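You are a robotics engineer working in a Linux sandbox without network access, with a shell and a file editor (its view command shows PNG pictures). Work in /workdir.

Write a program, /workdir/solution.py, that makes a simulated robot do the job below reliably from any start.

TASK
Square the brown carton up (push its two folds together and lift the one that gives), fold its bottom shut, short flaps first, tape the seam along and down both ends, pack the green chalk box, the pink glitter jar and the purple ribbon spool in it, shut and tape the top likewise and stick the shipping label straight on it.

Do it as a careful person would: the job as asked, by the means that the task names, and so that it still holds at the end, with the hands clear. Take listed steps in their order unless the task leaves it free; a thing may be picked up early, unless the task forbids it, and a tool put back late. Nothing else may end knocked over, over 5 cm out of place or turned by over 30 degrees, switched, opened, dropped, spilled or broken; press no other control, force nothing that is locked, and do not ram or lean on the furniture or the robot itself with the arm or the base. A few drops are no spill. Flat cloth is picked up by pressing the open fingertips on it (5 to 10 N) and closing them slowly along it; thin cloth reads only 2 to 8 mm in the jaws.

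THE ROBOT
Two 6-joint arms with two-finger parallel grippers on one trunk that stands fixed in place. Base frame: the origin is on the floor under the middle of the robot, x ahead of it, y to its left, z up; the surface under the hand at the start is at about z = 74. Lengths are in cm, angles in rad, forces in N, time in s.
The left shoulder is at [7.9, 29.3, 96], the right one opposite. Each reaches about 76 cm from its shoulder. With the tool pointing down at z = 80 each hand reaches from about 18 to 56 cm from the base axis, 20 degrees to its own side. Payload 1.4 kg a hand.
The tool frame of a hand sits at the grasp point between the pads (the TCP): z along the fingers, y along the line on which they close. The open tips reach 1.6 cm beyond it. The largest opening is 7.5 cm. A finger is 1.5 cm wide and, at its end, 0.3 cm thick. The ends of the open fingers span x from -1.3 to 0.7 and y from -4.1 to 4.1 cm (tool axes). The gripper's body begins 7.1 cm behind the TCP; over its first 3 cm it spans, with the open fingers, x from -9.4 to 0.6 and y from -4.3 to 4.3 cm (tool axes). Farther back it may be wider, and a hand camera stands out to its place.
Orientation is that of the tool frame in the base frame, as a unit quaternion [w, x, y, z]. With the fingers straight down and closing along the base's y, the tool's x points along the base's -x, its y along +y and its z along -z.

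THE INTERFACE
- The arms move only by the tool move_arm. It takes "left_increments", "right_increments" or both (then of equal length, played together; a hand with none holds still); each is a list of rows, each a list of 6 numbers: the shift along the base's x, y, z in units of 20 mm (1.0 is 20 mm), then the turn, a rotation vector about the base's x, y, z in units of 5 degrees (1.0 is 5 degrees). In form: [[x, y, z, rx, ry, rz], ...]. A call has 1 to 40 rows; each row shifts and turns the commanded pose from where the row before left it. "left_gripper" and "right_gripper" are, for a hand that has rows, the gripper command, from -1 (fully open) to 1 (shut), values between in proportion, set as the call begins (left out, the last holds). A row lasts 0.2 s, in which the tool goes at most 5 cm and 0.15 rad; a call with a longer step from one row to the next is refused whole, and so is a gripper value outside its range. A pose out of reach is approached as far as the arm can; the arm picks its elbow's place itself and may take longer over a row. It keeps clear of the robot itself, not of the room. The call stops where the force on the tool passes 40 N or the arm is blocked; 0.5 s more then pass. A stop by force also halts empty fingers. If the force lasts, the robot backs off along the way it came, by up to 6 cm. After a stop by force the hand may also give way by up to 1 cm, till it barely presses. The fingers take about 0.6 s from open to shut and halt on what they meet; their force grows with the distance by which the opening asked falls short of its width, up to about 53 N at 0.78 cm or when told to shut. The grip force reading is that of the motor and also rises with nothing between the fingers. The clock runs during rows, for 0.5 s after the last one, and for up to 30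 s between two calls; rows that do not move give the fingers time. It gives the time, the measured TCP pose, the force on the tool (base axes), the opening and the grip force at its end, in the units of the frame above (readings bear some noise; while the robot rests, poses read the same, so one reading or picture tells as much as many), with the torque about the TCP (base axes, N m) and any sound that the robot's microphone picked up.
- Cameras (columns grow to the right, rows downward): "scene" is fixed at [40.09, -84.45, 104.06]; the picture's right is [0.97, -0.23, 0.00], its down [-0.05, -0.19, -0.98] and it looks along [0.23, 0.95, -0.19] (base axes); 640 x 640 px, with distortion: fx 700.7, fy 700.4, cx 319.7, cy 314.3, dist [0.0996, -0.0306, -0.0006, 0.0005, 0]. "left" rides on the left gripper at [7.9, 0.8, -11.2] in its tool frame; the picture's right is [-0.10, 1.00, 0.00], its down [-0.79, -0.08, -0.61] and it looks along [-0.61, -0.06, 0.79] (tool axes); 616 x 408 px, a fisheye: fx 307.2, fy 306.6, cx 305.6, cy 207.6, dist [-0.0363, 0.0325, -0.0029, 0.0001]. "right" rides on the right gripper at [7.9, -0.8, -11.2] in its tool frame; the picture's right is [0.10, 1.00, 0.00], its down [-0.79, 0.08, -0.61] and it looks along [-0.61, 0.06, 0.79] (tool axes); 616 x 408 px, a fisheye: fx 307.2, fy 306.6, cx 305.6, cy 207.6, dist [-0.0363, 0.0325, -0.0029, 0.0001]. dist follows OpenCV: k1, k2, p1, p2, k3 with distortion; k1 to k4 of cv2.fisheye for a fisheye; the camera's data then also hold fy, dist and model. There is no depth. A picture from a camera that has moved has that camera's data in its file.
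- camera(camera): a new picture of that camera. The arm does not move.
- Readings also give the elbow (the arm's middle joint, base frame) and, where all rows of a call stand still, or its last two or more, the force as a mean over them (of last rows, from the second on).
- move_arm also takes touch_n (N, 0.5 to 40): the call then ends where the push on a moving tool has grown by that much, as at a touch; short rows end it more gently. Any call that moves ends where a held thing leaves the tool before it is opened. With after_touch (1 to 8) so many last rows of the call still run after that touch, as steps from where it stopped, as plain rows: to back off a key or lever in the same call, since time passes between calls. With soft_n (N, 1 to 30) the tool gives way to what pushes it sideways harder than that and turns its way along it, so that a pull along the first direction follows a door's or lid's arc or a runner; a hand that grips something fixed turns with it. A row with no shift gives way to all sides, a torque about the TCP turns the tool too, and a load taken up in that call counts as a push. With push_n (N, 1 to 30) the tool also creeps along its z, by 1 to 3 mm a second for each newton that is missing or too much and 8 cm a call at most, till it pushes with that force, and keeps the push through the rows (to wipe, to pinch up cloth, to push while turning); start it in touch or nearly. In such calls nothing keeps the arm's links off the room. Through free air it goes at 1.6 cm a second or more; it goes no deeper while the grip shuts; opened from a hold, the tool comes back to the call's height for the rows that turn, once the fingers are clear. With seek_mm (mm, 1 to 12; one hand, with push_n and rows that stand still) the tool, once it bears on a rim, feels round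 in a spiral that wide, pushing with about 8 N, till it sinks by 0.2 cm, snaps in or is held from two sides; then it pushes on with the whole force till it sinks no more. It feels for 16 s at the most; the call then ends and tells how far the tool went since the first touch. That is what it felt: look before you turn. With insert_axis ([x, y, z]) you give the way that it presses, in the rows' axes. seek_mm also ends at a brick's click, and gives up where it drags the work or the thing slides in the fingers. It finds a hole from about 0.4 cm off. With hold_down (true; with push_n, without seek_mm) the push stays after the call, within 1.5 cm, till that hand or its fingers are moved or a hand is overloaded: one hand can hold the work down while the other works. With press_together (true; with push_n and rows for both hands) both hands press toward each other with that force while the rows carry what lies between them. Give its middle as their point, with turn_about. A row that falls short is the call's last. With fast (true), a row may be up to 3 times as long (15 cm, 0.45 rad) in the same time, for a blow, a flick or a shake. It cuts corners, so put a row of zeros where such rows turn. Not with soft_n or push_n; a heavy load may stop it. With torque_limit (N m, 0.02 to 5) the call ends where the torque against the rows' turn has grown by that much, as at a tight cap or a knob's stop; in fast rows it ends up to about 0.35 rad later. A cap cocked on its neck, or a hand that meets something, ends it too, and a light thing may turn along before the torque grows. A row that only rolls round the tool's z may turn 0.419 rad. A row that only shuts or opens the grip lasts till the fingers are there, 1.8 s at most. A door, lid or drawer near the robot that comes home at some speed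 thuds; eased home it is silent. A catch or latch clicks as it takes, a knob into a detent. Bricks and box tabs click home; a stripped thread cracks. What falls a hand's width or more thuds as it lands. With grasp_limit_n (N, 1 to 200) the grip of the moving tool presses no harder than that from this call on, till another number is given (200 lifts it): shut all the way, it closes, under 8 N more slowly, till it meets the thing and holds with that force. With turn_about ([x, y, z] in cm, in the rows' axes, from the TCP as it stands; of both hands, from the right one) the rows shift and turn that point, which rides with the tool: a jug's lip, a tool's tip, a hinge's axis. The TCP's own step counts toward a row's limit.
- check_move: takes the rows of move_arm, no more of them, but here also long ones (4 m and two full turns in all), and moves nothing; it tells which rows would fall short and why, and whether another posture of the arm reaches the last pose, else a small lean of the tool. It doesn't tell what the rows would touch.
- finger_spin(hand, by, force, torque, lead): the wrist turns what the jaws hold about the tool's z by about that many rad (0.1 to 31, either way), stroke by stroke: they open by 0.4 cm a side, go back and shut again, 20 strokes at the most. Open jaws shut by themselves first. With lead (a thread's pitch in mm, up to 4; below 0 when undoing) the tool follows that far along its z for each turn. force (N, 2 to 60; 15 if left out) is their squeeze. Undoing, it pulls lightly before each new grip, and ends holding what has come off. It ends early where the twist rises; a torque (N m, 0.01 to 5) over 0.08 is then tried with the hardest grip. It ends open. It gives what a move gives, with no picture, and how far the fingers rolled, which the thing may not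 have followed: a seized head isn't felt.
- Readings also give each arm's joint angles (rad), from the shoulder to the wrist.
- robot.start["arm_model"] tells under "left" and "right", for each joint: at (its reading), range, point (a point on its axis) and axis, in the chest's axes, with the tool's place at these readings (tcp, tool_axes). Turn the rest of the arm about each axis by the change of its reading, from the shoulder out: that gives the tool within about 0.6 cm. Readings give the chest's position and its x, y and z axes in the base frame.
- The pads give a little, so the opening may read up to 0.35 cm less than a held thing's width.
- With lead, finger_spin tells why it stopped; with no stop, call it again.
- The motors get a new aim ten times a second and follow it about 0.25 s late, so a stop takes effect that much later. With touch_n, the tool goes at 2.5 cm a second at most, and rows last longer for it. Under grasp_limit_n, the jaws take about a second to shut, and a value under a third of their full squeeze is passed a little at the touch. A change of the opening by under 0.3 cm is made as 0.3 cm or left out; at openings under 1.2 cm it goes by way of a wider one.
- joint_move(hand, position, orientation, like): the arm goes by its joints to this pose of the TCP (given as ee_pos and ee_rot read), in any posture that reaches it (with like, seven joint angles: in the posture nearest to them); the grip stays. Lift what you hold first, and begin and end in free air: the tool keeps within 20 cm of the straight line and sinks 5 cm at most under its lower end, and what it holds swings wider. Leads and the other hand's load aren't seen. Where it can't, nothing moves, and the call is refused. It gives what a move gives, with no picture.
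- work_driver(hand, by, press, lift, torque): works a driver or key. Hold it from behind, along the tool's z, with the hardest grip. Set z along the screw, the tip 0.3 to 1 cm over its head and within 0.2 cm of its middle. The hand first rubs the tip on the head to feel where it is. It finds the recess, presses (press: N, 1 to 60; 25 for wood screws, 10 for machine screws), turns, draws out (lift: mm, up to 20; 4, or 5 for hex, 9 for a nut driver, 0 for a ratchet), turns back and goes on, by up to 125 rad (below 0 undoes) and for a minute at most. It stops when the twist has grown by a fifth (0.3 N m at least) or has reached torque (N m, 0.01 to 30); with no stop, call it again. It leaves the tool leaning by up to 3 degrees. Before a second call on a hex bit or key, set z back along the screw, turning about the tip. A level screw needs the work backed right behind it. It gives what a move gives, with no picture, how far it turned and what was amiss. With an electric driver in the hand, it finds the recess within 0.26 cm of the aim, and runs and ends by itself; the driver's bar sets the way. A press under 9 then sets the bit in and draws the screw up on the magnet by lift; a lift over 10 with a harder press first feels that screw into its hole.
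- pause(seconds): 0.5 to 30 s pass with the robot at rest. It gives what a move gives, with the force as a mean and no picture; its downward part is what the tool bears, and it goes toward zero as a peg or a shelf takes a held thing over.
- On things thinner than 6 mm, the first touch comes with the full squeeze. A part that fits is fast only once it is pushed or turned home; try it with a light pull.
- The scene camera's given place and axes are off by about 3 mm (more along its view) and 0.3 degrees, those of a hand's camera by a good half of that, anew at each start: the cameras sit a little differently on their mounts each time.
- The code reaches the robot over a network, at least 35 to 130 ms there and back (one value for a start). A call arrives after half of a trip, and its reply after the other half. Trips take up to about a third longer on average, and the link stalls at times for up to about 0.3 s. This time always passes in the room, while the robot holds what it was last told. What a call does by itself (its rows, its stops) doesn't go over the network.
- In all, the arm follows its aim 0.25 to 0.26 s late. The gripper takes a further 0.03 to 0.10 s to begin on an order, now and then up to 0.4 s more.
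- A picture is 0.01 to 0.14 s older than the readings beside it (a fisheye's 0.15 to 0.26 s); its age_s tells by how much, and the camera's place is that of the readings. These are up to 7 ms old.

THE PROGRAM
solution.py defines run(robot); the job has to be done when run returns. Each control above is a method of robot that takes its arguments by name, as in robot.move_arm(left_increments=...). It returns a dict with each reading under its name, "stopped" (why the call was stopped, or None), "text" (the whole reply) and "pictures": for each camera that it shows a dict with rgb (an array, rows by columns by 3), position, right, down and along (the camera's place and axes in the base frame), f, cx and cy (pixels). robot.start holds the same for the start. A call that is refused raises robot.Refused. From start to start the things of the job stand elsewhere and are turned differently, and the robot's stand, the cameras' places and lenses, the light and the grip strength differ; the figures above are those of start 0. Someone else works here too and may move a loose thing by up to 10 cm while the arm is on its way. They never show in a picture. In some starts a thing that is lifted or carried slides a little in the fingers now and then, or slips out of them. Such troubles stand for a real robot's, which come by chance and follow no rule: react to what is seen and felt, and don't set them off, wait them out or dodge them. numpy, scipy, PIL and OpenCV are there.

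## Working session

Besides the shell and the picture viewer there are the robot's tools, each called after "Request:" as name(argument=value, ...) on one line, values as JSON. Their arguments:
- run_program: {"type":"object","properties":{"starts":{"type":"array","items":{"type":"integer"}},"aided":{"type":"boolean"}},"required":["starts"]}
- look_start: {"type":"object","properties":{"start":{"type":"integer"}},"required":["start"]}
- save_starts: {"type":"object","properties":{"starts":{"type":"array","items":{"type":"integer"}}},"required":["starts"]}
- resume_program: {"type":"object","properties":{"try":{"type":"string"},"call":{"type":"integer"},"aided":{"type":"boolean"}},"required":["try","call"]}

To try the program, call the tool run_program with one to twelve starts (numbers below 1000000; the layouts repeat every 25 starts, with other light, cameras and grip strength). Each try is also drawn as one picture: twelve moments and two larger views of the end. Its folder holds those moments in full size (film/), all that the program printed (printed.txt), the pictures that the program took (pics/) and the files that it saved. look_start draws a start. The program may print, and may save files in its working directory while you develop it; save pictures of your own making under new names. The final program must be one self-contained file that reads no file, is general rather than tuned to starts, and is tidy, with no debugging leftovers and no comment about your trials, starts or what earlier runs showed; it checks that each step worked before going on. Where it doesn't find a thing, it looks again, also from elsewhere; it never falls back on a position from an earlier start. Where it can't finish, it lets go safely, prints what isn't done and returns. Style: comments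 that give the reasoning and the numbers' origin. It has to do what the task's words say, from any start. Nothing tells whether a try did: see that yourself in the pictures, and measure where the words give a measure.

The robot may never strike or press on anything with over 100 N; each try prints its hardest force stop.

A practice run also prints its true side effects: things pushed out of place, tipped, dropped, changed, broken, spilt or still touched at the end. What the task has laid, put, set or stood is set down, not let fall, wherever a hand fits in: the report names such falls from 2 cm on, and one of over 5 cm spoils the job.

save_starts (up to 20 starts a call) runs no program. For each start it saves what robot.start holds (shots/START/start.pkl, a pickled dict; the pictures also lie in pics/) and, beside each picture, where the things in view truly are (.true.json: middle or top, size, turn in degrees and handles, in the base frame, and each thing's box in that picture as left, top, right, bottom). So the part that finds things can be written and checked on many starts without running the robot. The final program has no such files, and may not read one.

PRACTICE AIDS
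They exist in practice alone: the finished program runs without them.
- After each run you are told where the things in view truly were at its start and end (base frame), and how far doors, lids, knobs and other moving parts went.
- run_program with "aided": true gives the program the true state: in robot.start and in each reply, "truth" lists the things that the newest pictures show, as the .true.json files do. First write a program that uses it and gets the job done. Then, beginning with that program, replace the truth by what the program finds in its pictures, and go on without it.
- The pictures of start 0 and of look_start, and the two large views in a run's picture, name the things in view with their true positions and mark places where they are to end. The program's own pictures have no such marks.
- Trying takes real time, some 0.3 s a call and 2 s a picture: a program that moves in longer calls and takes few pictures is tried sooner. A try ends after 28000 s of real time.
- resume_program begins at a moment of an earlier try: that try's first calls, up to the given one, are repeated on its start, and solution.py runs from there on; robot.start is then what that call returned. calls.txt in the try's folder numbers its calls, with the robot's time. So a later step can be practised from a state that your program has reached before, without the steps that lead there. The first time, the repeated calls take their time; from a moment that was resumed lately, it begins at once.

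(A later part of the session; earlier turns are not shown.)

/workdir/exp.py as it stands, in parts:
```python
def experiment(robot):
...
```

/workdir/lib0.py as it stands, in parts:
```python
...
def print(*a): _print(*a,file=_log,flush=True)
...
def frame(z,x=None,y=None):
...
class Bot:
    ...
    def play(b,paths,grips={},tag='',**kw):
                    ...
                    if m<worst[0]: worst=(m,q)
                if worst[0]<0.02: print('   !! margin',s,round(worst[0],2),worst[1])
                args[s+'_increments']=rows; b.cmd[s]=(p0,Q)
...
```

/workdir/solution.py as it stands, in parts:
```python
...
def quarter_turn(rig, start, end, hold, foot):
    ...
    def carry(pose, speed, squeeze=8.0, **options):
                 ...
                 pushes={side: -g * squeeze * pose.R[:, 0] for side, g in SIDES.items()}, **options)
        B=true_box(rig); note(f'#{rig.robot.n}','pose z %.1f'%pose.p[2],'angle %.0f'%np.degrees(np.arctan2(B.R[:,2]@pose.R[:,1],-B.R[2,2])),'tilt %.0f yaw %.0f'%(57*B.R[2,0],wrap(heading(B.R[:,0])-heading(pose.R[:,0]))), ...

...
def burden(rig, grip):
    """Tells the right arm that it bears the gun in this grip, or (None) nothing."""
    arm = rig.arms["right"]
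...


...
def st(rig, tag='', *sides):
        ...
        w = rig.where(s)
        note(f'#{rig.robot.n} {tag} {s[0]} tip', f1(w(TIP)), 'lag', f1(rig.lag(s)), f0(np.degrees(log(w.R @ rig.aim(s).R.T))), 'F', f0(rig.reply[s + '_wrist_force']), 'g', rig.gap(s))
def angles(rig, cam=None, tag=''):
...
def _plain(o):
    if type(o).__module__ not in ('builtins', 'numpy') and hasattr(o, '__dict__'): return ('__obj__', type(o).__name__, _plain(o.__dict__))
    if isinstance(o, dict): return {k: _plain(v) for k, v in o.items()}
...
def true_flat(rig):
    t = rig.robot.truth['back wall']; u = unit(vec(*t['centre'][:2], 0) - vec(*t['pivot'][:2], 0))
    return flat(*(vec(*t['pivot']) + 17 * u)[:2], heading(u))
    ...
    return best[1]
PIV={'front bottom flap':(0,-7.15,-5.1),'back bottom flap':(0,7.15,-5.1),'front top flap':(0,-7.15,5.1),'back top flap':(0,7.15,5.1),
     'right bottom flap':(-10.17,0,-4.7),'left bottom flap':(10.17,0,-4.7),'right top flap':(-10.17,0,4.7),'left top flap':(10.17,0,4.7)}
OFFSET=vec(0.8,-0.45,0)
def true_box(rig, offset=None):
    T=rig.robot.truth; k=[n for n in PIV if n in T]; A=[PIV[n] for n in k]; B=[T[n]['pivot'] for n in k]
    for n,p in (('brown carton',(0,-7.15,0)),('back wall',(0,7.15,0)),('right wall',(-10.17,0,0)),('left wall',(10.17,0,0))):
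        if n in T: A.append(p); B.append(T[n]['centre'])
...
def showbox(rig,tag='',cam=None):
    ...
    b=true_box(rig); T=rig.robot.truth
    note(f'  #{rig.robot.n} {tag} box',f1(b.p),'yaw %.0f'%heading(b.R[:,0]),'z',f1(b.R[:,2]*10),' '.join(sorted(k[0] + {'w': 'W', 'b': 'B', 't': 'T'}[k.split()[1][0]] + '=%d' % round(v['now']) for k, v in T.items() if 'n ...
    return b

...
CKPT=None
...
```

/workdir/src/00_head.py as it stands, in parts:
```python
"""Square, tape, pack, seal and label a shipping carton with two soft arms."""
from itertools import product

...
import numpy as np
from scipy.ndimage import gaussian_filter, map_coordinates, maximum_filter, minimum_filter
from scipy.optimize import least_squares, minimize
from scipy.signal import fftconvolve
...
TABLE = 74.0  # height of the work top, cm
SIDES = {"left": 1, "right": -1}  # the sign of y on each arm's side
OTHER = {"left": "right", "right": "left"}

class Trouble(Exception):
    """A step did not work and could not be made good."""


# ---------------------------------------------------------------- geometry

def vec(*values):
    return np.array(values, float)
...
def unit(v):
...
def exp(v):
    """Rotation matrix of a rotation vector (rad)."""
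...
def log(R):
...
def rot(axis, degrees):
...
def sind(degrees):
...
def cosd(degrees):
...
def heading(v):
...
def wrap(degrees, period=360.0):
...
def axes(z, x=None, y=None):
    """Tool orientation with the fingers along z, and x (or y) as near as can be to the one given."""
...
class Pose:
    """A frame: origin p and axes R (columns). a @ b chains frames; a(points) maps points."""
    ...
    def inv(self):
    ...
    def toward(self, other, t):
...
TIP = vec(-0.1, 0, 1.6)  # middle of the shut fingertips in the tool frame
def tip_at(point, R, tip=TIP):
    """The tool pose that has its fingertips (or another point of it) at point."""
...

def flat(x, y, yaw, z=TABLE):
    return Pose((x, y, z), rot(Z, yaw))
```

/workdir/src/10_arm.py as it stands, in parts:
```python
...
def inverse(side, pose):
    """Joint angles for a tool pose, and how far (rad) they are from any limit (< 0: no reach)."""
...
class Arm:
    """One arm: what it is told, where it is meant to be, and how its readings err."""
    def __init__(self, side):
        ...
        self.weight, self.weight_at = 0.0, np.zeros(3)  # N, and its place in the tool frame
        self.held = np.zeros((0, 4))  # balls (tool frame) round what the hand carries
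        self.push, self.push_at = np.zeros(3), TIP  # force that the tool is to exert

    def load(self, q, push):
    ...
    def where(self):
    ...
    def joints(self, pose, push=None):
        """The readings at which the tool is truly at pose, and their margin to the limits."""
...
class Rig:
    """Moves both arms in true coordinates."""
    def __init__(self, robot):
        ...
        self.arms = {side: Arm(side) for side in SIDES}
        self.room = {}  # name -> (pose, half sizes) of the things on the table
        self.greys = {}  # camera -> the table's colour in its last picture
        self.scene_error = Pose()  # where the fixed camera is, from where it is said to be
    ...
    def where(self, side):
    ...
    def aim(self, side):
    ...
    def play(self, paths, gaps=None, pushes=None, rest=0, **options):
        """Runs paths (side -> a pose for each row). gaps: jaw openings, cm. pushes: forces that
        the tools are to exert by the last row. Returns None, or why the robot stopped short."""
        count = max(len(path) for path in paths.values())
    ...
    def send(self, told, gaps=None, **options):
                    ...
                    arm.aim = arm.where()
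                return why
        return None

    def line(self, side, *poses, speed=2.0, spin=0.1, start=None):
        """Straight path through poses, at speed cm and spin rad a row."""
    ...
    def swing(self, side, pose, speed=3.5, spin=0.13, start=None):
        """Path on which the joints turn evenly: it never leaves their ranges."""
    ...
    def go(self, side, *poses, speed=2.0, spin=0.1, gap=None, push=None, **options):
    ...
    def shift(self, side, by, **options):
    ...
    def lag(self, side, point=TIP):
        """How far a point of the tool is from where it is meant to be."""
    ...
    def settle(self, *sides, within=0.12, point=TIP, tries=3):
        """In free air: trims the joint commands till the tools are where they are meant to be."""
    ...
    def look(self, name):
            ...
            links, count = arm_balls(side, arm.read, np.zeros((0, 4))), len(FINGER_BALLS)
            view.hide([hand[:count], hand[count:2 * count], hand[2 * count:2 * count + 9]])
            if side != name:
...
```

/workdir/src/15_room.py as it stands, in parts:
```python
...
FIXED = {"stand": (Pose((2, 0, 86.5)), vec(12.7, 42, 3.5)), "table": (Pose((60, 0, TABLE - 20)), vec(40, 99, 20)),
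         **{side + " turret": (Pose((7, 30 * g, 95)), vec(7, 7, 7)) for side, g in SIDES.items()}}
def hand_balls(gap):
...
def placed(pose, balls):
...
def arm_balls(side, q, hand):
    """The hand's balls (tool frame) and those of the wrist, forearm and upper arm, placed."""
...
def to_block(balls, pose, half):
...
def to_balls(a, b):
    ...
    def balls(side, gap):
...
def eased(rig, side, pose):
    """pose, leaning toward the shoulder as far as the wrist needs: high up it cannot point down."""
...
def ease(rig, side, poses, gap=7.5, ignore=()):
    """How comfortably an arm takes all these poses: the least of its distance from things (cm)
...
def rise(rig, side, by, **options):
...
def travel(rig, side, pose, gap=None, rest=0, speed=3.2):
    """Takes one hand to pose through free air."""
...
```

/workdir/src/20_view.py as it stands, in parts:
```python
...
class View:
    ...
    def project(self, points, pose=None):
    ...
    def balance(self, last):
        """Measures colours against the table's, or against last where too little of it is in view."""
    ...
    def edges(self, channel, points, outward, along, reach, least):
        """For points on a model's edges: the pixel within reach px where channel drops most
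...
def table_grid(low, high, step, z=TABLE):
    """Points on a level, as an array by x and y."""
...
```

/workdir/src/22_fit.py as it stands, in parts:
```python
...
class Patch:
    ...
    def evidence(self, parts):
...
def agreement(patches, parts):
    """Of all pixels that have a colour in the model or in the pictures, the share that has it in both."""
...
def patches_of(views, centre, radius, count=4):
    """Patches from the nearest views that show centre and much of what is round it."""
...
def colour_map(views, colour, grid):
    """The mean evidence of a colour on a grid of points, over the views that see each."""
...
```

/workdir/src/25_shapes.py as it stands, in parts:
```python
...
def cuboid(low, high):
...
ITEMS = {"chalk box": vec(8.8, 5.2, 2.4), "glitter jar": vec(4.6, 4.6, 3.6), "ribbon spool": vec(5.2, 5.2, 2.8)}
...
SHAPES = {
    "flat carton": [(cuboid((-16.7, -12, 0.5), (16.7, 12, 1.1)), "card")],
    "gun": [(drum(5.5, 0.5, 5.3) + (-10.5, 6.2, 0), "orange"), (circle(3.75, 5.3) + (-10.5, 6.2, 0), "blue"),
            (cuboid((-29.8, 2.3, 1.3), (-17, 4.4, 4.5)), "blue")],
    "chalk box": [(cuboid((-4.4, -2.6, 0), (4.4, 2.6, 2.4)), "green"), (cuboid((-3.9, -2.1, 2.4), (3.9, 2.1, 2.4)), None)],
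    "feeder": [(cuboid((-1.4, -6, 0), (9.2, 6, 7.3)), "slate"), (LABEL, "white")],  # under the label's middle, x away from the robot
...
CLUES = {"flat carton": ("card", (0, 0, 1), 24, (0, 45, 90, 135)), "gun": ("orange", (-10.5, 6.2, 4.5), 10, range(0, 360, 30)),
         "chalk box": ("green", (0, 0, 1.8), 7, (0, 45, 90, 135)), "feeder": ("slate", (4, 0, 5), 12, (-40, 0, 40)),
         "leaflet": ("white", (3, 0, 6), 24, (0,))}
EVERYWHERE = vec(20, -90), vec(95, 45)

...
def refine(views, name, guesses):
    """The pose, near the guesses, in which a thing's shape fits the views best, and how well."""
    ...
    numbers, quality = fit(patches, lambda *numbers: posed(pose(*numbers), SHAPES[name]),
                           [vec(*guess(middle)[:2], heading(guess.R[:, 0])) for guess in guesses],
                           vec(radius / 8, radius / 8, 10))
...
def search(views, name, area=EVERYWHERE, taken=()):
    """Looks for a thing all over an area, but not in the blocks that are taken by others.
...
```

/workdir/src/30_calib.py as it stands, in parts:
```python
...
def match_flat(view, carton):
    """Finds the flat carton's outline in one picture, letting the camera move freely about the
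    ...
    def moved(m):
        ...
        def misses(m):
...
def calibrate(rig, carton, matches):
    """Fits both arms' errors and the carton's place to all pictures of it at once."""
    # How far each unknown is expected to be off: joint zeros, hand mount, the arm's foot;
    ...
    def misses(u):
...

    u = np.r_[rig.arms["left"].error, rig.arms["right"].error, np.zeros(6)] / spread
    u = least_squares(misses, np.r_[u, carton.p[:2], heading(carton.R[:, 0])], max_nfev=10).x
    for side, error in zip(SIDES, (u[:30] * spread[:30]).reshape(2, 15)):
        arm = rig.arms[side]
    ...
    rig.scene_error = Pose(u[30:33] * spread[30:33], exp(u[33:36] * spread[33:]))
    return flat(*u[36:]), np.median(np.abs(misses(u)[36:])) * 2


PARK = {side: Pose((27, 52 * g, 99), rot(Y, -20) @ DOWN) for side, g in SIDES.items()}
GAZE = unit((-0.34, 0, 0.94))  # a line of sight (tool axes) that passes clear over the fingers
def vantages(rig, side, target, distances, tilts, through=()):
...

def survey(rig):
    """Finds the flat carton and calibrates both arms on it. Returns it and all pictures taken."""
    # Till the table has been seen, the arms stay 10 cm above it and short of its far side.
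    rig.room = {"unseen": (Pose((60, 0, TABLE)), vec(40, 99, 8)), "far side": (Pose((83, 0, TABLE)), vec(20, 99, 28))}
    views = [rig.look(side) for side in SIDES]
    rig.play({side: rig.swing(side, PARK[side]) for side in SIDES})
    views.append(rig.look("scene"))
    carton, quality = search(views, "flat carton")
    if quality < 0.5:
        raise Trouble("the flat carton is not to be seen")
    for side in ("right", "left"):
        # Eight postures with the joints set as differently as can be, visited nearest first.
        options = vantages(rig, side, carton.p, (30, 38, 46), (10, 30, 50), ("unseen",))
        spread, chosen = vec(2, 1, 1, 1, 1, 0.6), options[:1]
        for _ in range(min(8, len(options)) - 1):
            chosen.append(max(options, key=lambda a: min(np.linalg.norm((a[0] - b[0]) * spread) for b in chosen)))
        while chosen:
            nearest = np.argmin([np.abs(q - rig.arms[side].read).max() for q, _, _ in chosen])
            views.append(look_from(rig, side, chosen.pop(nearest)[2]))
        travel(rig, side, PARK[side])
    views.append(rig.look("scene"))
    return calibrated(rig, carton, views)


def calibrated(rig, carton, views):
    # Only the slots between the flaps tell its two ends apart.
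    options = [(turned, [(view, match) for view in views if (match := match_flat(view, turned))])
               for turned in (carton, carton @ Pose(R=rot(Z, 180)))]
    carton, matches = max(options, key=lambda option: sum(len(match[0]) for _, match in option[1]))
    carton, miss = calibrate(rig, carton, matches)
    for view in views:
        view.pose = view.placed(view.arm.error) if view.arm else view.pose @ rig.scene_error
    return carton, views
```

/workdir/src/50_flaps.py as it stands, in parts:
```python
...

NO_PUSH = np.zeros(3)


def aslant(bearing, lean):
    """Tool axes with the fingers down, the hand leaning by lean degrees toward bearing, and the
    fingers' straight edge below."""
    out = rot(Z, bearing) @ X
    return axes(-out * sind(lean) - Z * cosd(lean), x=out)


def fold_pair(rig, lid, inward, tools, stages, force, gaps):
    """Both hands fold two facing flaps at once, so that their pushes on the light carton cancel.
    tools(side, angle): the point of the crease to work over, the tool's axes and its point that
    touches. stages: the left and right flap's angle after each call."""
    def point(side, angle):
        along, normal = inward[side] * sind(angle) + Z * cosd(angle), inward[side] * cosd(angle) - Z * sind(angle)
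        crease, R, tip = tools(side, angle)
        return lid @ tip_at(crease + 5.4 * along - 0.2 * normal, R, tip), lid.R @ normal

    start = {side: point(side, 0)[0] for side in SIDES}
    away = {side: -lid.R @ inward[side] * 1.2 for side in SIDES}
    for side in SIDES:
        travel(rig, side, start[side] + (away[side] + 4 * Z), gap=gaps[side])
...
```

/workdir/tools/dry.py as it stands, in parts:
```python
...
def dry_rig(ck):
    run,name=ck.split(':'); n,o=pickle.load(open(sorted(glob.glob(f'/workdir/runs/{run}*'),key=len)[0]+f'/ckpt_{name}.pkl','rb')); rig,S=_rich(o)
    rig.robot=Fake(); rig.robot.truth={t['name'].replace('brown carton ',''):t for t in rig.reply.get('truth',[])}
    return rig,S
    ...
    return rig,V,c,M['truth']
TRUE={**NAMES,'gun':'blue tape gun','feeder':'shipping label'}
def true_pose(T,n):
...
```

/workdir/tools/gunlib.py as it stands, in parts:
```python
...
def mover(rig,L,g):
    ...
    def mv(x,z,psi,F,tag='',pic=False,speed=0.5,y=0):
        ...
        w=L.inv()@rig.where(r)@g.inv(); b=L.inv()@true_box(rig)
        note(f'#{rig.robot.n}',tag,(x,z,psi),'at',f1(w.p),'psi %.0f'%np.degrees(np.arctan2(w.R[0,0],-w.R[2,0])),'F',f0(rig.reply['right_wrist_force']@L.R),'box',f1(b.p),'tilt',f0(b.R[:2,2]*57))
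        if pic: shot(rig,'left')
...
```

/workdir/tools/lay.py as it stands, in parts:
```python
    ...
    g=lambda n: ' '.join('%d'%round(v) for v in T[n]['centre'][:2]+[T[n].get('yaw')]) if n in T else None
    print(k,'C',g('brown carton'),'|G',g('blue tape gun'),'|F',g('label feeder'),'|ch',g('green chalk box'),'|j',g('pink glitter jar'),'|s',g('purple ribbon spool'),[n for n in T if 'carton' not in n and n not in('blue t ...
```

```bash
cd /workdir; mkdir -p old && cp -r src old/src_ctx7 && python3 - <<'E'
import re
def sub(f,a,b,n=1):
    s=open(f).read(); assert a in s,(f,a); open(f,'w').write(s.replace(a,b) if n==0 else s.replace(a,b,n))
sub('src/00_head.py','''class Trouble(Exception):
    """A step did not work and could not be made good."""
''','''class Trouble(Exception):
    """A step did not work."""


class Halted(Trouble):
    """The robot ended a move early: it met something, or lost what it held."""
''')
sub('src/00_head.py','''DOWN = ''','''NO_PUSH = np.zeros(3)
DOWN = ''')
sub('src/00_head.py','''def flat(x, y, yaw, z=TABLE):
    return Pose((x, y, z), rot(Z, yaw))
''','''def aslant(bearing, lean):
    """Tool axes with the fingers down and the camera's side toward bearing; the hand leans that
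    way by lean degrees."""
    out = rot(Z, bearing) @ X
    return axes(-out * sind(lean) - Z * cosd(lean), x=out)


def flat(x, y, yaw, z=TABLE):
    return Pose((x, y, z), rot(Z, yaw))


def numbers_of(pose):
    """x, y and heading of a level frame."""
    return vec(*pose.p[:2], heading(pose.R[:, 0]))


def alike(a, b, cm, degrees):
    return np.linalg.norm(a.p - b.p) < cm and np.degrees(np.linalg.norm(log(a.R @ b.R.T))) < degrees
''')
sub('src/10_arm.py','''        self.room = {}  # name -> (pose, half sizes) of the things on the table
''','''        self.things = {}  # name -> where each thing was last seen or put
        self.room = {}  # name -> the block that it takes up
''')
sub('src/10_arm.py',''' Returns None, or why the robot stopped short."""''','''"""''')
sub('src/10_arm.py','''                return why
        return None
''','''                raise Halted(why)
''')
sub('src/10_arm.py','''hand[2 * count:2 * count + 9]])''','''hand[2 * count:2 * count + 9], placed(self.where(side), arm.held)])''')
for f in ('src/10_arm.py','src/15_room.py'):
    s=open(f).read(); s=re.sub(r'return (self|rig)\.(send|play|go)\(',r'\1.\2(',s); open(f,'w').write(s)

s=open('src/25_shapes.py').read()
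s=s.replace('vec(*guess(middle)[:2], heading(guess.R[:, 0]))','numbers_of(guess @ Pose(middle))')
s=s.replace('''EVERYWHERE = ''','''# The block that each takes up, in its own frame.
BLOCKS = {"flat carton": (Pose((0, 0, 0.65)), vec(17, 12.1, 0.65)), "gun": (Pose((-14.2, 5.1, 2.9)), vec(15.7, 6.6, 2.9)),
          "feeder": (Pose((2.1, 0, 3.8)), vec(7.2, 6, 3.8)), "leaflet": (Pose((7.6, 0, 12.8), rot(Y, 26.8)), vec(1, 21, 15)),
          **{name: (Pose(size[2] / 2 * Z), size / 2) for name, size in ITEMS.items()}}
TABLE_HALF = vec(35, 60)
EVERYWHERE = ''')
s+='''

def search_table(views):
    """The frame in the middle of the table top: where a rectangle of its size covers most grey."""
    grid, found = table_grid(vec(0, -130), vec(130, 90), 1.0), []
    for yaw in range(-6, 7):
        turned = grid @ rot(Z, yaw).T
        cover = uniform_filter(colour_map(views, "table", turned), (2 * TABLE_HALF).astype(int) - 1, mode="constant")
        found.append((cover.max(), *turned[np.unravel_index(cover.argmax(), cover.shape)][:2], yaw))
    return flat(*max(found)[1:])
'''
open('src/25_shapes.py','w').write(s)
sub('src/00_head.py','minimum_filter\n','minimum_filter, uniform_filter\n')

s=open('src/30_calib.py').read()
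i=s.index('PARK = {'); j=s.index('def survey(rig)')
look=s[i:j]; s=s[:i]+s[j:]
open('src/30_calib.py','w').write(s)
open('src/28_look.py','w').write('''

# ---------------------------------------------------------------- looking for things

'''+look.rstrip()+'''


def outlooks(rig, side, target, distances=(24, 32, 42), tilts=(10, 30, 50), through=()):
    """Pictures of target, one after the other, each from the handiest place not yet tried."""
    options = vantages(rig, side, target, distances, tilts, through)
    while options:
        _, ray, pose = min(options, key=lambda option: np.abs(option[0] - rig.arms[side].read).sum())
        options = [option for option in options if option[1] @ ray < cosd(25)]
        yield look_from(rig, side, pose)


def put(rig, name, pose):
    rig.things[name], rig.room[name] = pose, (pose @ BLOCKS[name][0], BLOCKS[name][1])


def recognise(rig, views, name, area=EVERYWHERE):
    """Notes a thing's place if the views show it. A true fit agrees in 60 to 80 % of the pixels
    or of the rim (print and glare take the rest), a chance one in under 35 %."""
    pose, quality = search(views, name, area, [block for other, block in rig.room.items() if other != name])
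    note("  sees", name, pose and numbers_of(pose), quality, len(views))  # DEV
    if quality > 0.4:
        if name in ("flat carton", "chalk box") and name in rig.things and pose.R[:, 0] @ rig.things[name].R[:, 0] < 0:
            pose = pose @ Pose(R=rot(Z, 180))  # their outlines look the same from both ends
        put(rig, name, pose)
    return quality > 0.4


def find(rig, name, side):
    """Looks for a thing round its last place, then all over the table."""
    if name in rig.things:
        middle, views = rig.things[name](CLUES[name][1] if name in CLUES else 2 * Z), []
        for view in islice(outlooks(rig, side, middle, through=[name]), 4):
            views.append(view)
            if len(views) > 1 and recognise(rig, views, name, (middle[:2] - 16, middle[:2] + 16)):
                return rig.things[name]
    views = []
    for side, g in SIDES.items():
        park(rig, OTHER[side])
        for x, y in product((40, 60), (5, 30, 55)):
            views += islice(outlooks(rig, side, vec(x, g * y - 15, TABLE + 3), through=["unseen"]), 1)
    if not recognise(rig, views, name):
        raise Trouble(f"the {name} is not to be found")
    return rig.things[name]


def park(rig, side):
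    if not alike(rig.aim(side), PARK[side], 3, 10):
        travel(rig, side, PARK[side])


def close_in(rig, side, name, choose, gap, hover=6.0):
    """Takes the open hand over a thing and looks once more, as someone may have moved it
    meanwhile. choose(thing's pose) gives the grip in its frame. Returns its pose and the grip."""
    for _ in range(4):
        before = rig.things[name]
        grip = choose(before)
        travel(rig, side, eased(rig, side, before @ grip + hover * Z), gap=gap, rest=2)
        view = rig.look(side)
        if name in SHAPES:
            now, quality = refine([view], name, [before])
        else:
            now, quality = search([view], name, (before.p[:2] - 5, before.p[:2] + 5))
        note("  hover", name, now and numbers_of(before.inv() @ now), quality)  # DEV
        if quality > 0.35 and alike(now, before, 1.5, 8):
            put(rig, name, now)
            return now, grip
        if alike(find(rig, name, side), before, 0.7, 4):
            travel(rig, side, eased(rig, side, before @ grip + hover * Z), gap=gap)
            return rig.things[name], grip
    raise Trouble(f"the {name} does not stay in its place")
''')
sub('src/00_head.py','import product','import islice, product')
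s=open('src/30_calib.py').read()
i=s.index('def survey(rig)')
s=s[:i]+'''def survey(rig):
    """Calibrates both arms on the flat carton, and finds everything in the same pictures."""
    # Till the table has been seen, the arms stay 10 cm above it and short of its far side.
    rig.room = {"unseen": (Pose((60, 0, TABLE)), vec(40, 99, 8)), "far side": (Pose((83, 0, TABLE)), vec(20, 99, 28))}
    views = [rig.look(side) for side in SIDES]
    rig.play({side: rig.swing(side, PARK[side]) for side in SIDES})
    for _ in range(3):
        views.append(rig.look("scene"))
        if not recognise(rig, views, "flat carton"):
            find(rig, "flat carton", "right")
        carton = rig.things["flat carton"]
        for side in ("right", "left"):
            # Eight postures with the joints set as differently as can be, visited nearest first.
            options = vantages(rig, side, carton.p, (30, 38, 46), (10, 30, 50), ("unseen", "flat carton"))
            spread, chosen = vec(2, 1, 1, 1, 1, 0.6), options[:1]
            for _ in range(min(8, len(options)) - 1):
                chosen.append(max(options, key=lambda a: min(np.linalg.norm((a[0] - b[0]) * spread) for b in chosen)))
            while chosen:
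                nearest = np.argmin([np.abs(q - rig.arms[side].read).max() for q, _, _ in chosen])
                views.append(look_from(rig, side, chosen.pop(nearest)[2]))
            park(rig, side)
        views.append(rig.look("scene"))
        if calibrated(rig, carton, views):
            break
        views = []
    else:
        raise Trouble("the arms could not be calibrated")
    take_stock(rig, views)
    dump_views('survey.pkl', views, carton=carton, truth=rig.robot.ever)  # DEV


def calibrated(rig, carton, views):
    """Whether all views agree to a pixel after calibration; they don't if the carton was moved."""
    # Only the slots between the flaps tell its two ends apart.
    options = [(turned, [(view, match) for view in views if (match := match_flat(view, turned))])
               for turned in (carton, carton @ Pose(R=rot(Z, 180)))]
    carton, matches = max(options, key=lambda option: sum(len(match[0]) for _, match in option[1]))
    if len(matches) < 0.7 * len(views) or not calibrate(rig, carton, matches):
        return False
    for view in views:
        view.pose = view.placed(view.arm.error) if view.arm else view.pose @ rig.scene_error
    return True


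def take_stock(rig, views):
    rig.things["table"] = search_table(views)
    unknown = {name: rig.room.pop(name) for name in ("unseen", "far side")}
    for name in ("leaflet", "feeder", "gun", "chalk box", "ribbon spool", "glitter jar"):
        if not recognise(rig, views, name):
            rig.room.update(unknown)
            find(rig, name, "left")
            rig.room = {name: block for name, block in rig.room.items() if name not in unknown}
'''
s=s.replace('''    """Fits both arms' errors and the carton's place to all pictures of it at once."""''','''    """Fits both arms' errors and the carton's place to all pictures of it at once. Returns
    whether that worked."""''')
s=s.replace('''    u = np.r_[rig.arms["left"].error, rig.arms["right"].error, np.zeros(6)] / spread
    u = least_squares(misses, np.r_[u, carton.p[:2], heading(carton.R[:, 0])], max_nfev=10).x
''','''    u = least_squares(misses, np.r_[np.zeros(36), numbers_of(carton)], max_nfev=10).x
    note("calibration", len(matches), 2 * np.median(np.abs(misses(u)[36:])), u[36:])  # DEV
    if 2 * np.median(np.abs(misses(u)[36:])) > 1.0:
        return False
''')
s=s.replace('''    return flat(*u[36:]), np.median(np.abs(misses(u)[36:])) * 2
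''','''    put(rig, "flat carton", flat(*u[36:]))
    return True
''')
open('src/30_calib.py','w').write(s)
E
cat > src/35_carton.py <<'E'


# ---------------------------------------------------------------- the squared carton
# Its place is a frame on the table under its middle: x along the seams and toward the left
# arm, y toward the robot. Its working end faces up, or, while it lies, the robot.

HALF = vec(10.35, 7.33, 5.28)  # half of the shut carton's outer size
FLAP = 7.0
CREASE = 5.1  # from the middle to the long flaps' creases; the short ones' are 0.4 nearer
OPEN_HALF = CREASE + FLAP


class Carton:
    def __init__(self, place):
        self.place, self.lying, self.shear = place, True, 0.0
        self.flaps = np.zeros(4)  # at the working end: left, right, near, far; 0 is open, 90 shut
        self.sealed = False  # whether the other end is taped

    def middle(self):
        return self.place + Z * (HALF[1] * cosd(self.shear) if self.lying else HALF[2] if self.sealed else OPEN_HALF)

    def lid(self):
        """The frame level with the creases of the upper long flaps."""
        return self.middle() + CREASE * Z

    def top(self):
        """The frame on the upper face of the shut flaps."""
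        return self.middle() + HALF[2] * Z

    def parts(self):
        body = self.middle() @ Pose(R=rot(X, -90 * self.lying))
        along, across, sheets = 10.3 * X, 7.3 * vec(sind(self.shear), cosd(self.shear), 0), []
        for out, side, crease, angle in zip((along, -along, across, -across), (across, across, along, along),
                                            (4.7, 4.7, CREASE, CREASE), self.flaps):
            sheets.append([out + g * side + z * Z for g in (1, -1) for z in (CREASE, -CREASE)])
            for end, angle in ((1, angle), (-1, 90 * self.sealed)):
                flap = FLAP * (end * Z * cosd(angle) - unit(out) * sind(angle))
                sheets.append([out + g * (side - 0.65 * unit(side)) + end * crease * Z + t * flap for g in (1, -1) for t in (0, 1)])
        return [(body(sheet), "card") for sheet in sheets]

    def block(self):
        corners = self.place.inv()(np.vstack([sheet for sheet, _ in self.parts()]))
        return self.place @ Pose((corners.max(0) + corners.min(0)) / 2), np.ptp(corners, axis=0) / 2

    def fit(self, views):
        """Corrects place, shear and flaps to the carton's outline in the views. Returns how well it fits."""
        def model(x, y, yaw, shear):
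            self.place, self.shear = flat(x, y, yaw), shear
            return self.parts()

        def with_flap(k, angle):
            self.flaps[k] = angle
            # A flap that is seen against card only keeps the angle it is meant to have.
            return sum(patch.evidence(self.parts()) for patch in patches) - 3 * abs(angle - meant[k])

        patches, meant = patches_of(views, self.middle().p, 25), self.flaps.copy()
        numbers, _ = fit(patches, model, [(*numbers_of(self.place), self.shear)], vec(3, 3, 10, 8))
        model(*numbers)
        for k in range(4):
            self.flaps[k] = max(range(-20, 101, 5), key=lambda angle: with_flap(k, angle))
        numbers, quality = fit(patches, model, [numbers], vec(0.7, 0.7, 3, 3))
        model(*numbers)
        return quality


def see_carton(rig, carton, sides=SIDES):
    """Measures the carton from the fixed camera and from each hand; returns the pictures."""
    rig.room["carton"] = carton.block()
    hands = [outlooks(rig, side, carton.middle().p, (37, 45), (35, 55), ["carton"]) for side in sides]
    views, meant = [], dict(vars(carton))
    for _ in range(3):
        views = [view for hand in hands for view in islice(hand, 1)] + [rig.look("scene")] + views[:len(sides)]
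        vars(carton).update(meant, flaps=meant["flaps"].copy())
        quality = carton.fit(views)
        compare(rig, carton, quality, views)  # DEV
        if quality > 0.72:
            rig.room["carton"] = carton.block()
            return views
    raise Trouble("the carton does not look as it should")
E
cat > src/38_square.py <<'E'


# ---------------------------------------------------------------- squaring

def drag_flat(rig, goal):
    """Presses the open fingertips on the flat carton and slides it to goal. Two tips 8 cm apart
    grip it better than the table does, also against turning."""
    def choose(carton):
        grips = [tip_at(vec(x, y, 0.6), aslant(bearing, lean)) for x, y in ((0, 0), (4, 0), (-4, 0), (0, 4), (0, -4))
                 for bearing in range(0, 360, 30) for lean in (-15, 0, 15)]
        way = [carton.toward(goal, t) for t in (0, 0.5, 1)]
        return max(grips, key=lambda grip: min(ease(rig, "right", [pose @ grip for pose in way], ignore=("flat carton", "table")), 2)
                   - 0.1 * np.linalg.norm(grip(TIP)[:2]))

    park(rig, "left")
    carton, grip = close_in(rig, "right", "flat carton", choose, 7.5, hover=10)
    rig.go("right", carton @ grip + 3 * Z)
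    rig.go("right", carton @ grip, speed=0.8)
    rig.play({"right": [carton @ grip] * 3}, pushes={"right": -5 * Z})
    rig.go("right", *[carton.toward(goal, t) @ grip for t in (0.25, 0.5, 0.75, 1)], speed=1.0, spin=0.06, rest=2)
    rig.play({"right": [goal @ grip] * 2}, pushes={"right": NO_PUSH})
    rise(rig, "right", 7)
    put(rig, "flat carton", goal)


FOLD = 17.35  # from the flat carton's middle to the middle of a fingertip that touches a fold


def fold_tool(side, x, z):
    """Fingertips at a fold, in the flat carton's frame: the hand slants away from the carton, one
    finger above the other, so that the raised fold lodges between their tips."""
    g = SIDES[side]
    return tip_at(vec(x, 0, z), rot(Z, 10 * g) @ axes(vec(-g, 0, -1), x=Y))


def rising_fold(angle, x=-FOLD, z=0.0):
    """The right hand where the raised fold is when the short walls (14 cm) stand at that angle."""
    return fold_tool("right", x + 14 * (1 - cosd(angle)), z + 14 * sind(angle))


def square_up(rig):
    """The left hand backs the low fold; the right pushes the other toward it and lifts it. Returns
    the carton as it should then lie."""
    flat_carton = rig.things["flat carton"]
    u = flat_carton.R[:, 0]

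    def both(x, z, **options):
        rig.play({side: rig.line(side, flat_carton @ fold_tool(side, x[side], z[side]), speed=0.4) for side in SIDES}, **options)

    def tips():
        return {side: flat_carton.inv()(rig.where(side)(TIP)) for side in SIDES}

    def arc(first, last, force, sink):
        angles = np.linspace(first, last, int(abs(last - first) / 4) + 2)[1:]
        path = [flat_carton @ rising_fold(a, x["right"] + (a > 90), floor["right"] - sink) for a in angles]
        rig.play({"right": path}, pushes={"right": force, **({"left": -(force @ u) * u - Z} if backing else {})}) if not backing else \
            rig.play({"right": path, "left": [rig.aim("left")]}, pushes={"right": force, "left": -(force @ u) * u - Z})
        st(rig, f"arc {last}"); angles_(rig)  # DEV

    x = {side: g * (FOLD + 0.9) for side, g in SIDES.items()}
    for side, gap in (("left", 0), ("right", 0.7)):
        travel(rig, side, flat_carton @ fold_tool(side, x[side], 5), gap=gap)
    both(x, dict.fromkeys(SIDES, 2.0))
    rig.settle(*SIDES)
    if not alike(refine([rig.look("scene")], "flat carton", [flat_carton])[0], flat_carton, 2.0, 8):
        raise Trouble("the flat carton has been moved")
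    # The table gives the tips' true height; the right one then slides the carton against the left.
    both(x, dict.fromkeys(SIDES, -0.8))
    floor = {side: tip[2] for side, tip in tips().items()}
    st(rig, "table"); note(tips())  # DEV
    x["left"] = tips()["left"][0]
    x["right"] = x["left"] - 2 * FOLD + 0.6
    both(x, {"left": floor["left"] - 0.5, "right": floor["right"] - 0.3})
    st(rig, "touch"); note(tips())  # DEV
    x = {side: tip[0] for side, tip in tips().items()}
    # The folds give from about 12 N on, and need 10 N till the walls stand at 40 degrees.
    both(x, {side: floor[side] - 0.5 for side in SIDES}, pushes={side: -16 * (g * u + 0.1 * Z) for side, g in SIDES.items()}, rest=4)
    st(rig, "push"); note(tips())  # DEV
    backing = True
    for first, last, force in ((0, 10, 16), (10, 22, 15), (22, 40, 10), (40, 60, 4), (60, 90, 2)):
        arc(first, last, force * unit(u * (20 + 14 * cosd(last)) - Z * 14 * sind(last)), 0.5 + min(1, last / 60))
        if np.linalg.norm(rig.lag("right")) > 4.5:
            raise Trouble("the carton did not open")
    # Creases spring back by two fifths, so the walls are bent on to 135 degrees and held there.
    # For that the right fingers straddle the fold and press down, and the left hand makes way.
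    rig.go("right", flat_carton @ rising_fold(90, x["right"] + 1, floor["right"] + 0.3), gap=3.5, speed=0.5, rest=1)
    arc(90, 91, u - 8 * Z, 0.9)
    arc(91, 102, u - 10 * Z, 0.9)
    backing = False
    rig.go("left", rig.aim("left") + (4 * u + Z), push=NO_PUSH)
    rig.go("left", rig.aim("left") + (4 * u + 9 * Z))
    arc(102, 124, -7 * Z, 0.9)
    rig.robot.pause(seconds=15)
    arc(124, 85, NO_PUSH, 0.9)
    rig.shift("right", 4 * Z - 4 * u)
    del rig.room["flat carton"]
    return Carton(flat_carton @ Pose((x["left"] - 10.6, 0, 0)))
E
python3 - <<'E'
f='/workdir/src/38_square.py'
s=open(f).read()
i=s.index('    def arc(first'); j=s.index('        st(rig, f"arc')
s=s[:i]+'''    def arc(first, last, force, sink, backed=True):
        angles = np.linspace(first, last, int(abs(last - first) / 4) + 2)[1:]
        path = [flat_carton @ rising_fold(a, x["right"] + (a > 90), floor["right"] - sink) for a in angles]
        rig.play({"right": path, "left": [rig.aim("left")]}, pushes={"right": force, "left": backed * (-(force @ u) * u - Z)})
'''+s[j:]
s=s.replace("    backing = True\n","").replace("    backing = False\n","").replace("-7 * Z, 0.9)","-7 * Z, 0.9, backed=False)").replace("NO_PUSH, 0.9)","NO_PUSH, 0.9, backed=False)")
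open(f,'w').write(s)
E
```

```text
(no output)
```

```bash
cd /workdir; cat >> src/35_carton.py <<'E'


def confirm(rig, carton):
    """With the hands about to touch it: makes sure that nobody has moved the carton meanwhile."""
    seen, patches = copy(carton), patches_of([rig.look("scene")], carton.middle().p, 25)

    def model(x, y, yaw):
        seen.place = flat(x, y, yaw)
        return seen.parts()

    if patches:
        numbers, quality = fit(patches, model, [numbers_of(carton.place)], vec(3, 3, 10))
        note("  confirm", numbers - numbers_of(carton.place), quality, agreement(patches, carton.parts()))  # DEV
        if quality > agreement(patches, carton.parts()) + 0.12:
            raise Trouble("the carton has been moved")
E
sed -i 's/^from itertools/from copy import copy\nfrom itertools/' src/00_head.py
cat > src/40_box.py <<'E'


# ---------------------------------------------------------------- moving the carton

def pinch(pitch, splay, flip):
    """Tool pose, about the lying carton's middle, that pinches the upper long flap halfway along,
    the fingers pitch degrees off the flap's plane and splay degrees off the crease."""
    lean = vec(0, -cosd(pitch), -sind(pitch))
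    return Pose(vec(0, CREASE, 7.15) - 3.5 * lean, axes(X * cosd(splay) + lean * sind(splay), y=flip * np.cross(lean, X)))


def standing_way(rig, lying, place):
    """How a hand takes the lying carton by a bottom flap and stands it on its top flaps at place:
    the side and the tool's poses, or None. No wrist can turn all of the quarter turn, so the flap
    bends a little at the start, and at the end the carton tips over its edge by itself."""
    stood = place @ Pose(R=rot(X, 90)) + OPEN_HALF * Z
    corners = np.array([(0, y, z) for y in (-OPEN_HALF, OPEN_HALF) for z in (-HALF[1], HALF[1])])

    def tilted(angle):
        return stood.turned(rot(place.R[:, 0], angle - 90), place(HALF[1] * Y))

    def fits(side, pose):
        return rig.margin(side, pose) > 0.06 and to_block(arm_balls(side, inverse(side, pose)[0], hand_balls(6))[:-8], *FIXED["stand"]) > 1.5

    options = []
    for side, *grasp in (("left", 130, 1), ("left", 135, 1), ("left", 120, 1), ("right", 55, -1), ("right", 85, -1), ("right", 105, -1)):
        low = next((p for p in range(20, 50, 3) if all(fits(side, lying @ pinch(p, *grasp) + (back * lying.R[:, 1] - 1.8 * Z)) for back in (0, 7))), 0)
        high = next((p for p in range(90, 60, -2) if fits(side, tilted(p) @ pinch(0, *grasp) + 4 * Z)
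                     and fits(side, stood @ pinch(p - 90, *grasp) + 4 * Z)), 0)
        if low and high:
            options.append((2 * high - low, low, high, side, grasp))
    for _, low, high, side, grasp in sorted(options, reverse=True):
        first, level, lift = lying @ pinch(low, *grasp), (0.6 - 3.5 * sind(low)) * Z, []
        for t in np.linspace(0, 1, 21)[1:]:
            pose = lying.toward(tilted(high), t)
            pose += (TABLE + 4.0 * min(1, 2 * t) - pose(corners)[:, 2].min()) * Z
            lift.append(pose @ pinch(low * max(0, 1 - 1.5 * t) ** 1.5, *grasp))
        if all(rig.margin(side, pose) > 0.02 for pose in lift):
            note("  stand", low, high, side, grasp)  # DEV
            return side, [first + (7 * lying.R[:, 1] + level), first + level, first + Z, *lift,
                          tilted(high) @ pinch(0, *grasp), stood @ pinch(high - 90, *grasp)]
    return None


def stand_up(rig, carton, place):
    way = standing_way(rig, carton.middle(), place)
    if not way:
        raise Trouble("no hand can stand the carton up")
    side, (before, around, shut, *lift, on_edge, stood) = way
    park(rig, OTHER[side])
    travel(rig, side, before, gap=6.0)
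    confirm(rig, carton)
    rig.go(side, around, speed=1.2)
    rig.go(side, shut, speed=0.6, gap=0, rest=1)
    st(rig, 'shut', side)  # DEV
    rig.play({side: lift})
    carton.place, carton.lying = place, False
    rig.go(side, on_edge, stood, speed=0.7)
    rig.grip(side, 4)
    rig.shift(side, 6 * Z - 4 * rig.aim(side).R[:, 2], speed=1)


def flap_grips():
    return [Pose((x, 7.15, -2.3), aslant(bearing, lean)) for x in (-4, 0, 4) for bearing in (0, 180) for lean in range(-20, 21, 10)]


def carry_carton(rig, carton, goal):
    """Pinches the near long flap of the open carton and takes the carton to goal, its far edge
    just trailing on the table."""
    rim = Pose((carton.lid().p[2] + FLAP - TABLE) * Z)
    way = [carton.place.toward(goal, t) @ rim for t in np.linspace(0, 1, 16)]
    grip = max(flap_grips(), key=lambda grip: ease(rig, "right", [pose @ grip for pose in way[::5]], 5, ["carton"]))
    park(rig, "left")
    travel(rig, "right", eased(rig, "right", way[0] @ grip + 6 * Z), gap=5.0)
    confirm(rig, carton)
    rig.go("right", way[0] @ grip, speed=1.2)
    rig.grip("right", 0)
    carton.place = goal
    rig.play({"right": [pose @ grip + 0.8 * Z for pose in way] + [way[-1] @ grip]})
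    rig.grip("right", 4.0)
    rise(rig, "right", 6)


def pivot_grip(side, out=0.0):
    """Tool pose, about a point of an end wall, that touches it with one corner of one fingertip."""
    splay, pitch, roll, tip = {"left": (40, 90, 225, (-1.3, 2.3, 1.6)), "right": (72, 30, 30, (0.7, -2.3, 1.6))}[side]
    inward = -SIDES[side] * X
    fingers = inward * cosd(splay) - (Y * cosd(pitch) + Z * sind(pitch)) * sind(splay)
    return tip_at(-(HALF[0] + out) * inward, axes(fingers, x=inward) @ rot(Z, roll), vec(*tip))


def turning_way(carton, goal):
    """Where the line between the two pivots is as the carton is taken, lifted and set down at goal.
    The pivots lie 4 cm to the robot's side of its middle, so that its weight turns it."""
    hold, foot = (vec(4.0, 0.3), -HALF[[2, 1]]) if carton.lying else (vec(4.5, -0.5), -vec(HALF[1], OPEN_HALF))
    first = carton.middle() @ Pose((0, *hold))
    high = TABLE + np.hypot(*(hold - foot)) + 1.2
    last = goal @ Pose((0, -hold[1], hold[0] - foot[0] - 0.3))
    return first, first + (high - first.p[2]) * Z, last + (high - last.p[2]) * Z, last


def quarter_turn(rig, carton, goal):
    """Lifts the carton between two fingertips set on its end walls: it swings a quarter turn,
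    top away from the robot, and is set down so. Two fingers a side would bind and slip."""
    first, high, over, last = turning_way(carton, goal)

    def carry(pose, speed, squeeze=8.0, rest=0):
        ends = {side: pose @ pivot_grip(side, -0.3) for side in SIDES}
        count = int(np.linalg.norm(ends["left"].p - rig.aim("left").p) / speed) + 3
        rig.play({side: [rig.aim(side).toward(ends[side], (k + 1) / count) for k in range(count)] for side in SIDES},
                 pushes={side: -g * squeeze * pose.R[:, 0] for side, g in SIDES.items()}, rest=rest)
        showbox(rig, 'z %.1f' % pose.p[2])  # DEV

    for side in SIDES:
        travel(rig, side, first @ pivot_grip(side, 3), gap=4.0)
    confirm(rig, carton)
    carry(first, 0.5, 0)
    carry(first, 0.5)
    carry(high, 0.4, rest=4)
    if not carton.lying:
        carton.flaps, carton.sealed = np.zeros(4), True
    carton.place, carton.lying = goal, not carton.lying
    carry(over, 0.8)
    carry(last, 0.4)
    carry(last, 0.5, 0)
    rig.play({side: rig.line(side, last @ pivot_grip(side, 3), speed=0.7) for side in SIDES})
E
cat > src/50_flaps.py <<'E'


# ---------------------------------------------------------------- flaps
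# Tool poses are in the carton's lid frame.

def short_flap_tool(side, angle):
    """The tool on a short flap at that angle, 5.4 cm from its crease, and the way it pushes.
    The pads touch, as they grip; the fingers' flanks would slide."""
    inward = -SIDES[side] * X
    along, normal = inward * sind(angle) + Z * cosd(angle), inward * cosd(angle) - Z * sind(angle)
    point = -10.17 * inward - 0.4 * Z + 5.4 * along - 0.2 * normal
    if side == "left":
        return tip_at(point, aslant(0, np.interp(angle, (0, 45, 105, 150), (85, 50, 45, 25)))), normal
    return tip_at(point, aslant(95, np.interp(angle, (90, 150), (25, 22))), vec(0.2, -1.75, 1.6)), normal


def fold_short(rig, carton):
    """Both hands fold both short flaps at once, so that their pushes on the light carton cancel.
    Bent to 150 degrees and held, they spring back to about level."""
    lid = carton.lid()

    def at(side, angle, out=0.0, up=0.0):
        return lid @ (short_flap_tool(side, angle)[0] + vec(SIDES[side] * out, 0, up))

    for side, gap in (("left", 3.0), ("right", 3.5)):
        travel(rig, side, at(side, 0, 1.2, 4), gap=gap)
    confirm(rig, carton)
    rig.play({side: rig.line(side, at(side, 0, 1.2), at(side, 0), speed=0.8) for side in SIDES})
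    now, forces = 0, dict.fromkeys(SIDES, 3.0)
    for goal in (9, 25, 45, 70, 105, 150):
        normals = {side: lid.R @ short_flap_tool(side, goal)[1] for side in SIDES}
        for _ in range(3):
            angles = np.linspace(now, goal, max(3, int((goal - now) / 5)) + 1)[1:]
            rig.play({side: [at(side, angle) for angle in angles] for side in SIDES},
                     pushes={side: forces[side] * normals[side] for side in SIDES})
            # A hand that lags pushes harder: the arm yields 1 cm to 1.2 N across the fingers.
            now, behind = goal, {side: -rig.lag(side) @ normals[side] for side in SIDES}
            for side in SIDES:
                forces[side] = np.clip(forces[side] + np.clip(1.2 * behind[side], -1.5, 2), 1, 10)
            showbox(rig, f'{goal} behind {f1(behind.values())} F {f1(forces.values())}')  # DEV
            if max(behind.values()) < 1.2:
                break
    carton.flaps[:2] = 90
    rig.robot.pause(seconds=8)
    rig.play({side: [at(side, angle) for angle in np.linspace(142, 85, 8)] for side in SIDES}, pushes=dict.fromkeys(SIDES, NO_PUSH))
    rig.play({side: rig.line(side, rig.aim(side) + (3 * Z - 5 * rig.aim(side).R[:, 2])) for side in SIDES})


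def long_flap_tool(g, angle, back=0.0):
    """The left hand pinching the left upper corner of a long flap (g = 1: the near one)."""
    along = -g * Y * sind(angle) + Z * cosd(angle)
    fingers = -X * cosd(17) - along * sind(17)
    return Pose(vec(9.0, 7.15 * g, 0) + 5.4 * along - back * fingers, axes(fingers, x=-along))


def crease_long(rig, carton, g):
    """Rolls a long flap in; it springs back to 40 degrees. A pinch turns it by torque alone,
    where a push from the side would slide the light carton away."""
    k = 2 if g > 0 else 3
    lid, first = carton.lid() @ Pose((7.3 * g * sind(carton.shear), 0, 0)), np.clip(carton.flaps[k], -10, 20)

    def through(*angles):
        return {"left": [lid @ long_flap_tool(g, angle) for angle in np.linspace(*angles)]}

    park(rig, "right")
    travel(rig, "left", lid @ long_flap_tool(g, first, 5), gap=5.0)
    confirm(rig, carton)
    rig.go("left", lid @ long_flap_tool(g, first), speed=1.0)
    rig.grip("left", 0)
    st(rig, 'shut', 'left')  # DEV
    rig.play(through(first, first, 2), pushes={"left": -5 * Z})
    rig.play(through(first, 76, 20), rest=12)
    showbox(rig)  # DEV
    carton.flaps[k] = 40
    rig.play(through(72, 46, 7), pushes={"left": NO_PUSH})
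    rig.grip("left", 3.0)
    rig.go("left", lid @ long_flap_tool(g, 46, 5), speed=1.2)


EDGE = vec(0.5, 0, 1.6)  # the fingertips' straight edge, which touches when the hand leans its way


def holding_tool(z):
    return tip_at(vec(4, 0, z), aslant(0, 40), EDGE)


def hold_shut(rig, carton):
    """Presses both creased long flaps down with the left hand's fingers, one on each."""
    lid = carton.lid()
    travel(rig, "left", lid @ holding_tool(8), gap=7.5)
    confirm(rig, carton)
    rig.go("left", lid @ holding_tool(3.5), speed=0.7)
    rig.go("left", lid @ holding_tool(2), speed=0.4, gap=5.5, push=-4 * Z)
    rig.go("left", lid @ holding_tool(0.2), speed=0.4, gap=4.5, push=-10 * Z)
    st(rig, 'down', 'left'); showbox(rig)  # DEV
    if (rig.where("left")(EDGE) - lid.p)[2] > 1.6:
        raise Trouble("the long flaps do not go down")
E
cat > src/60_tape.py <<'E'


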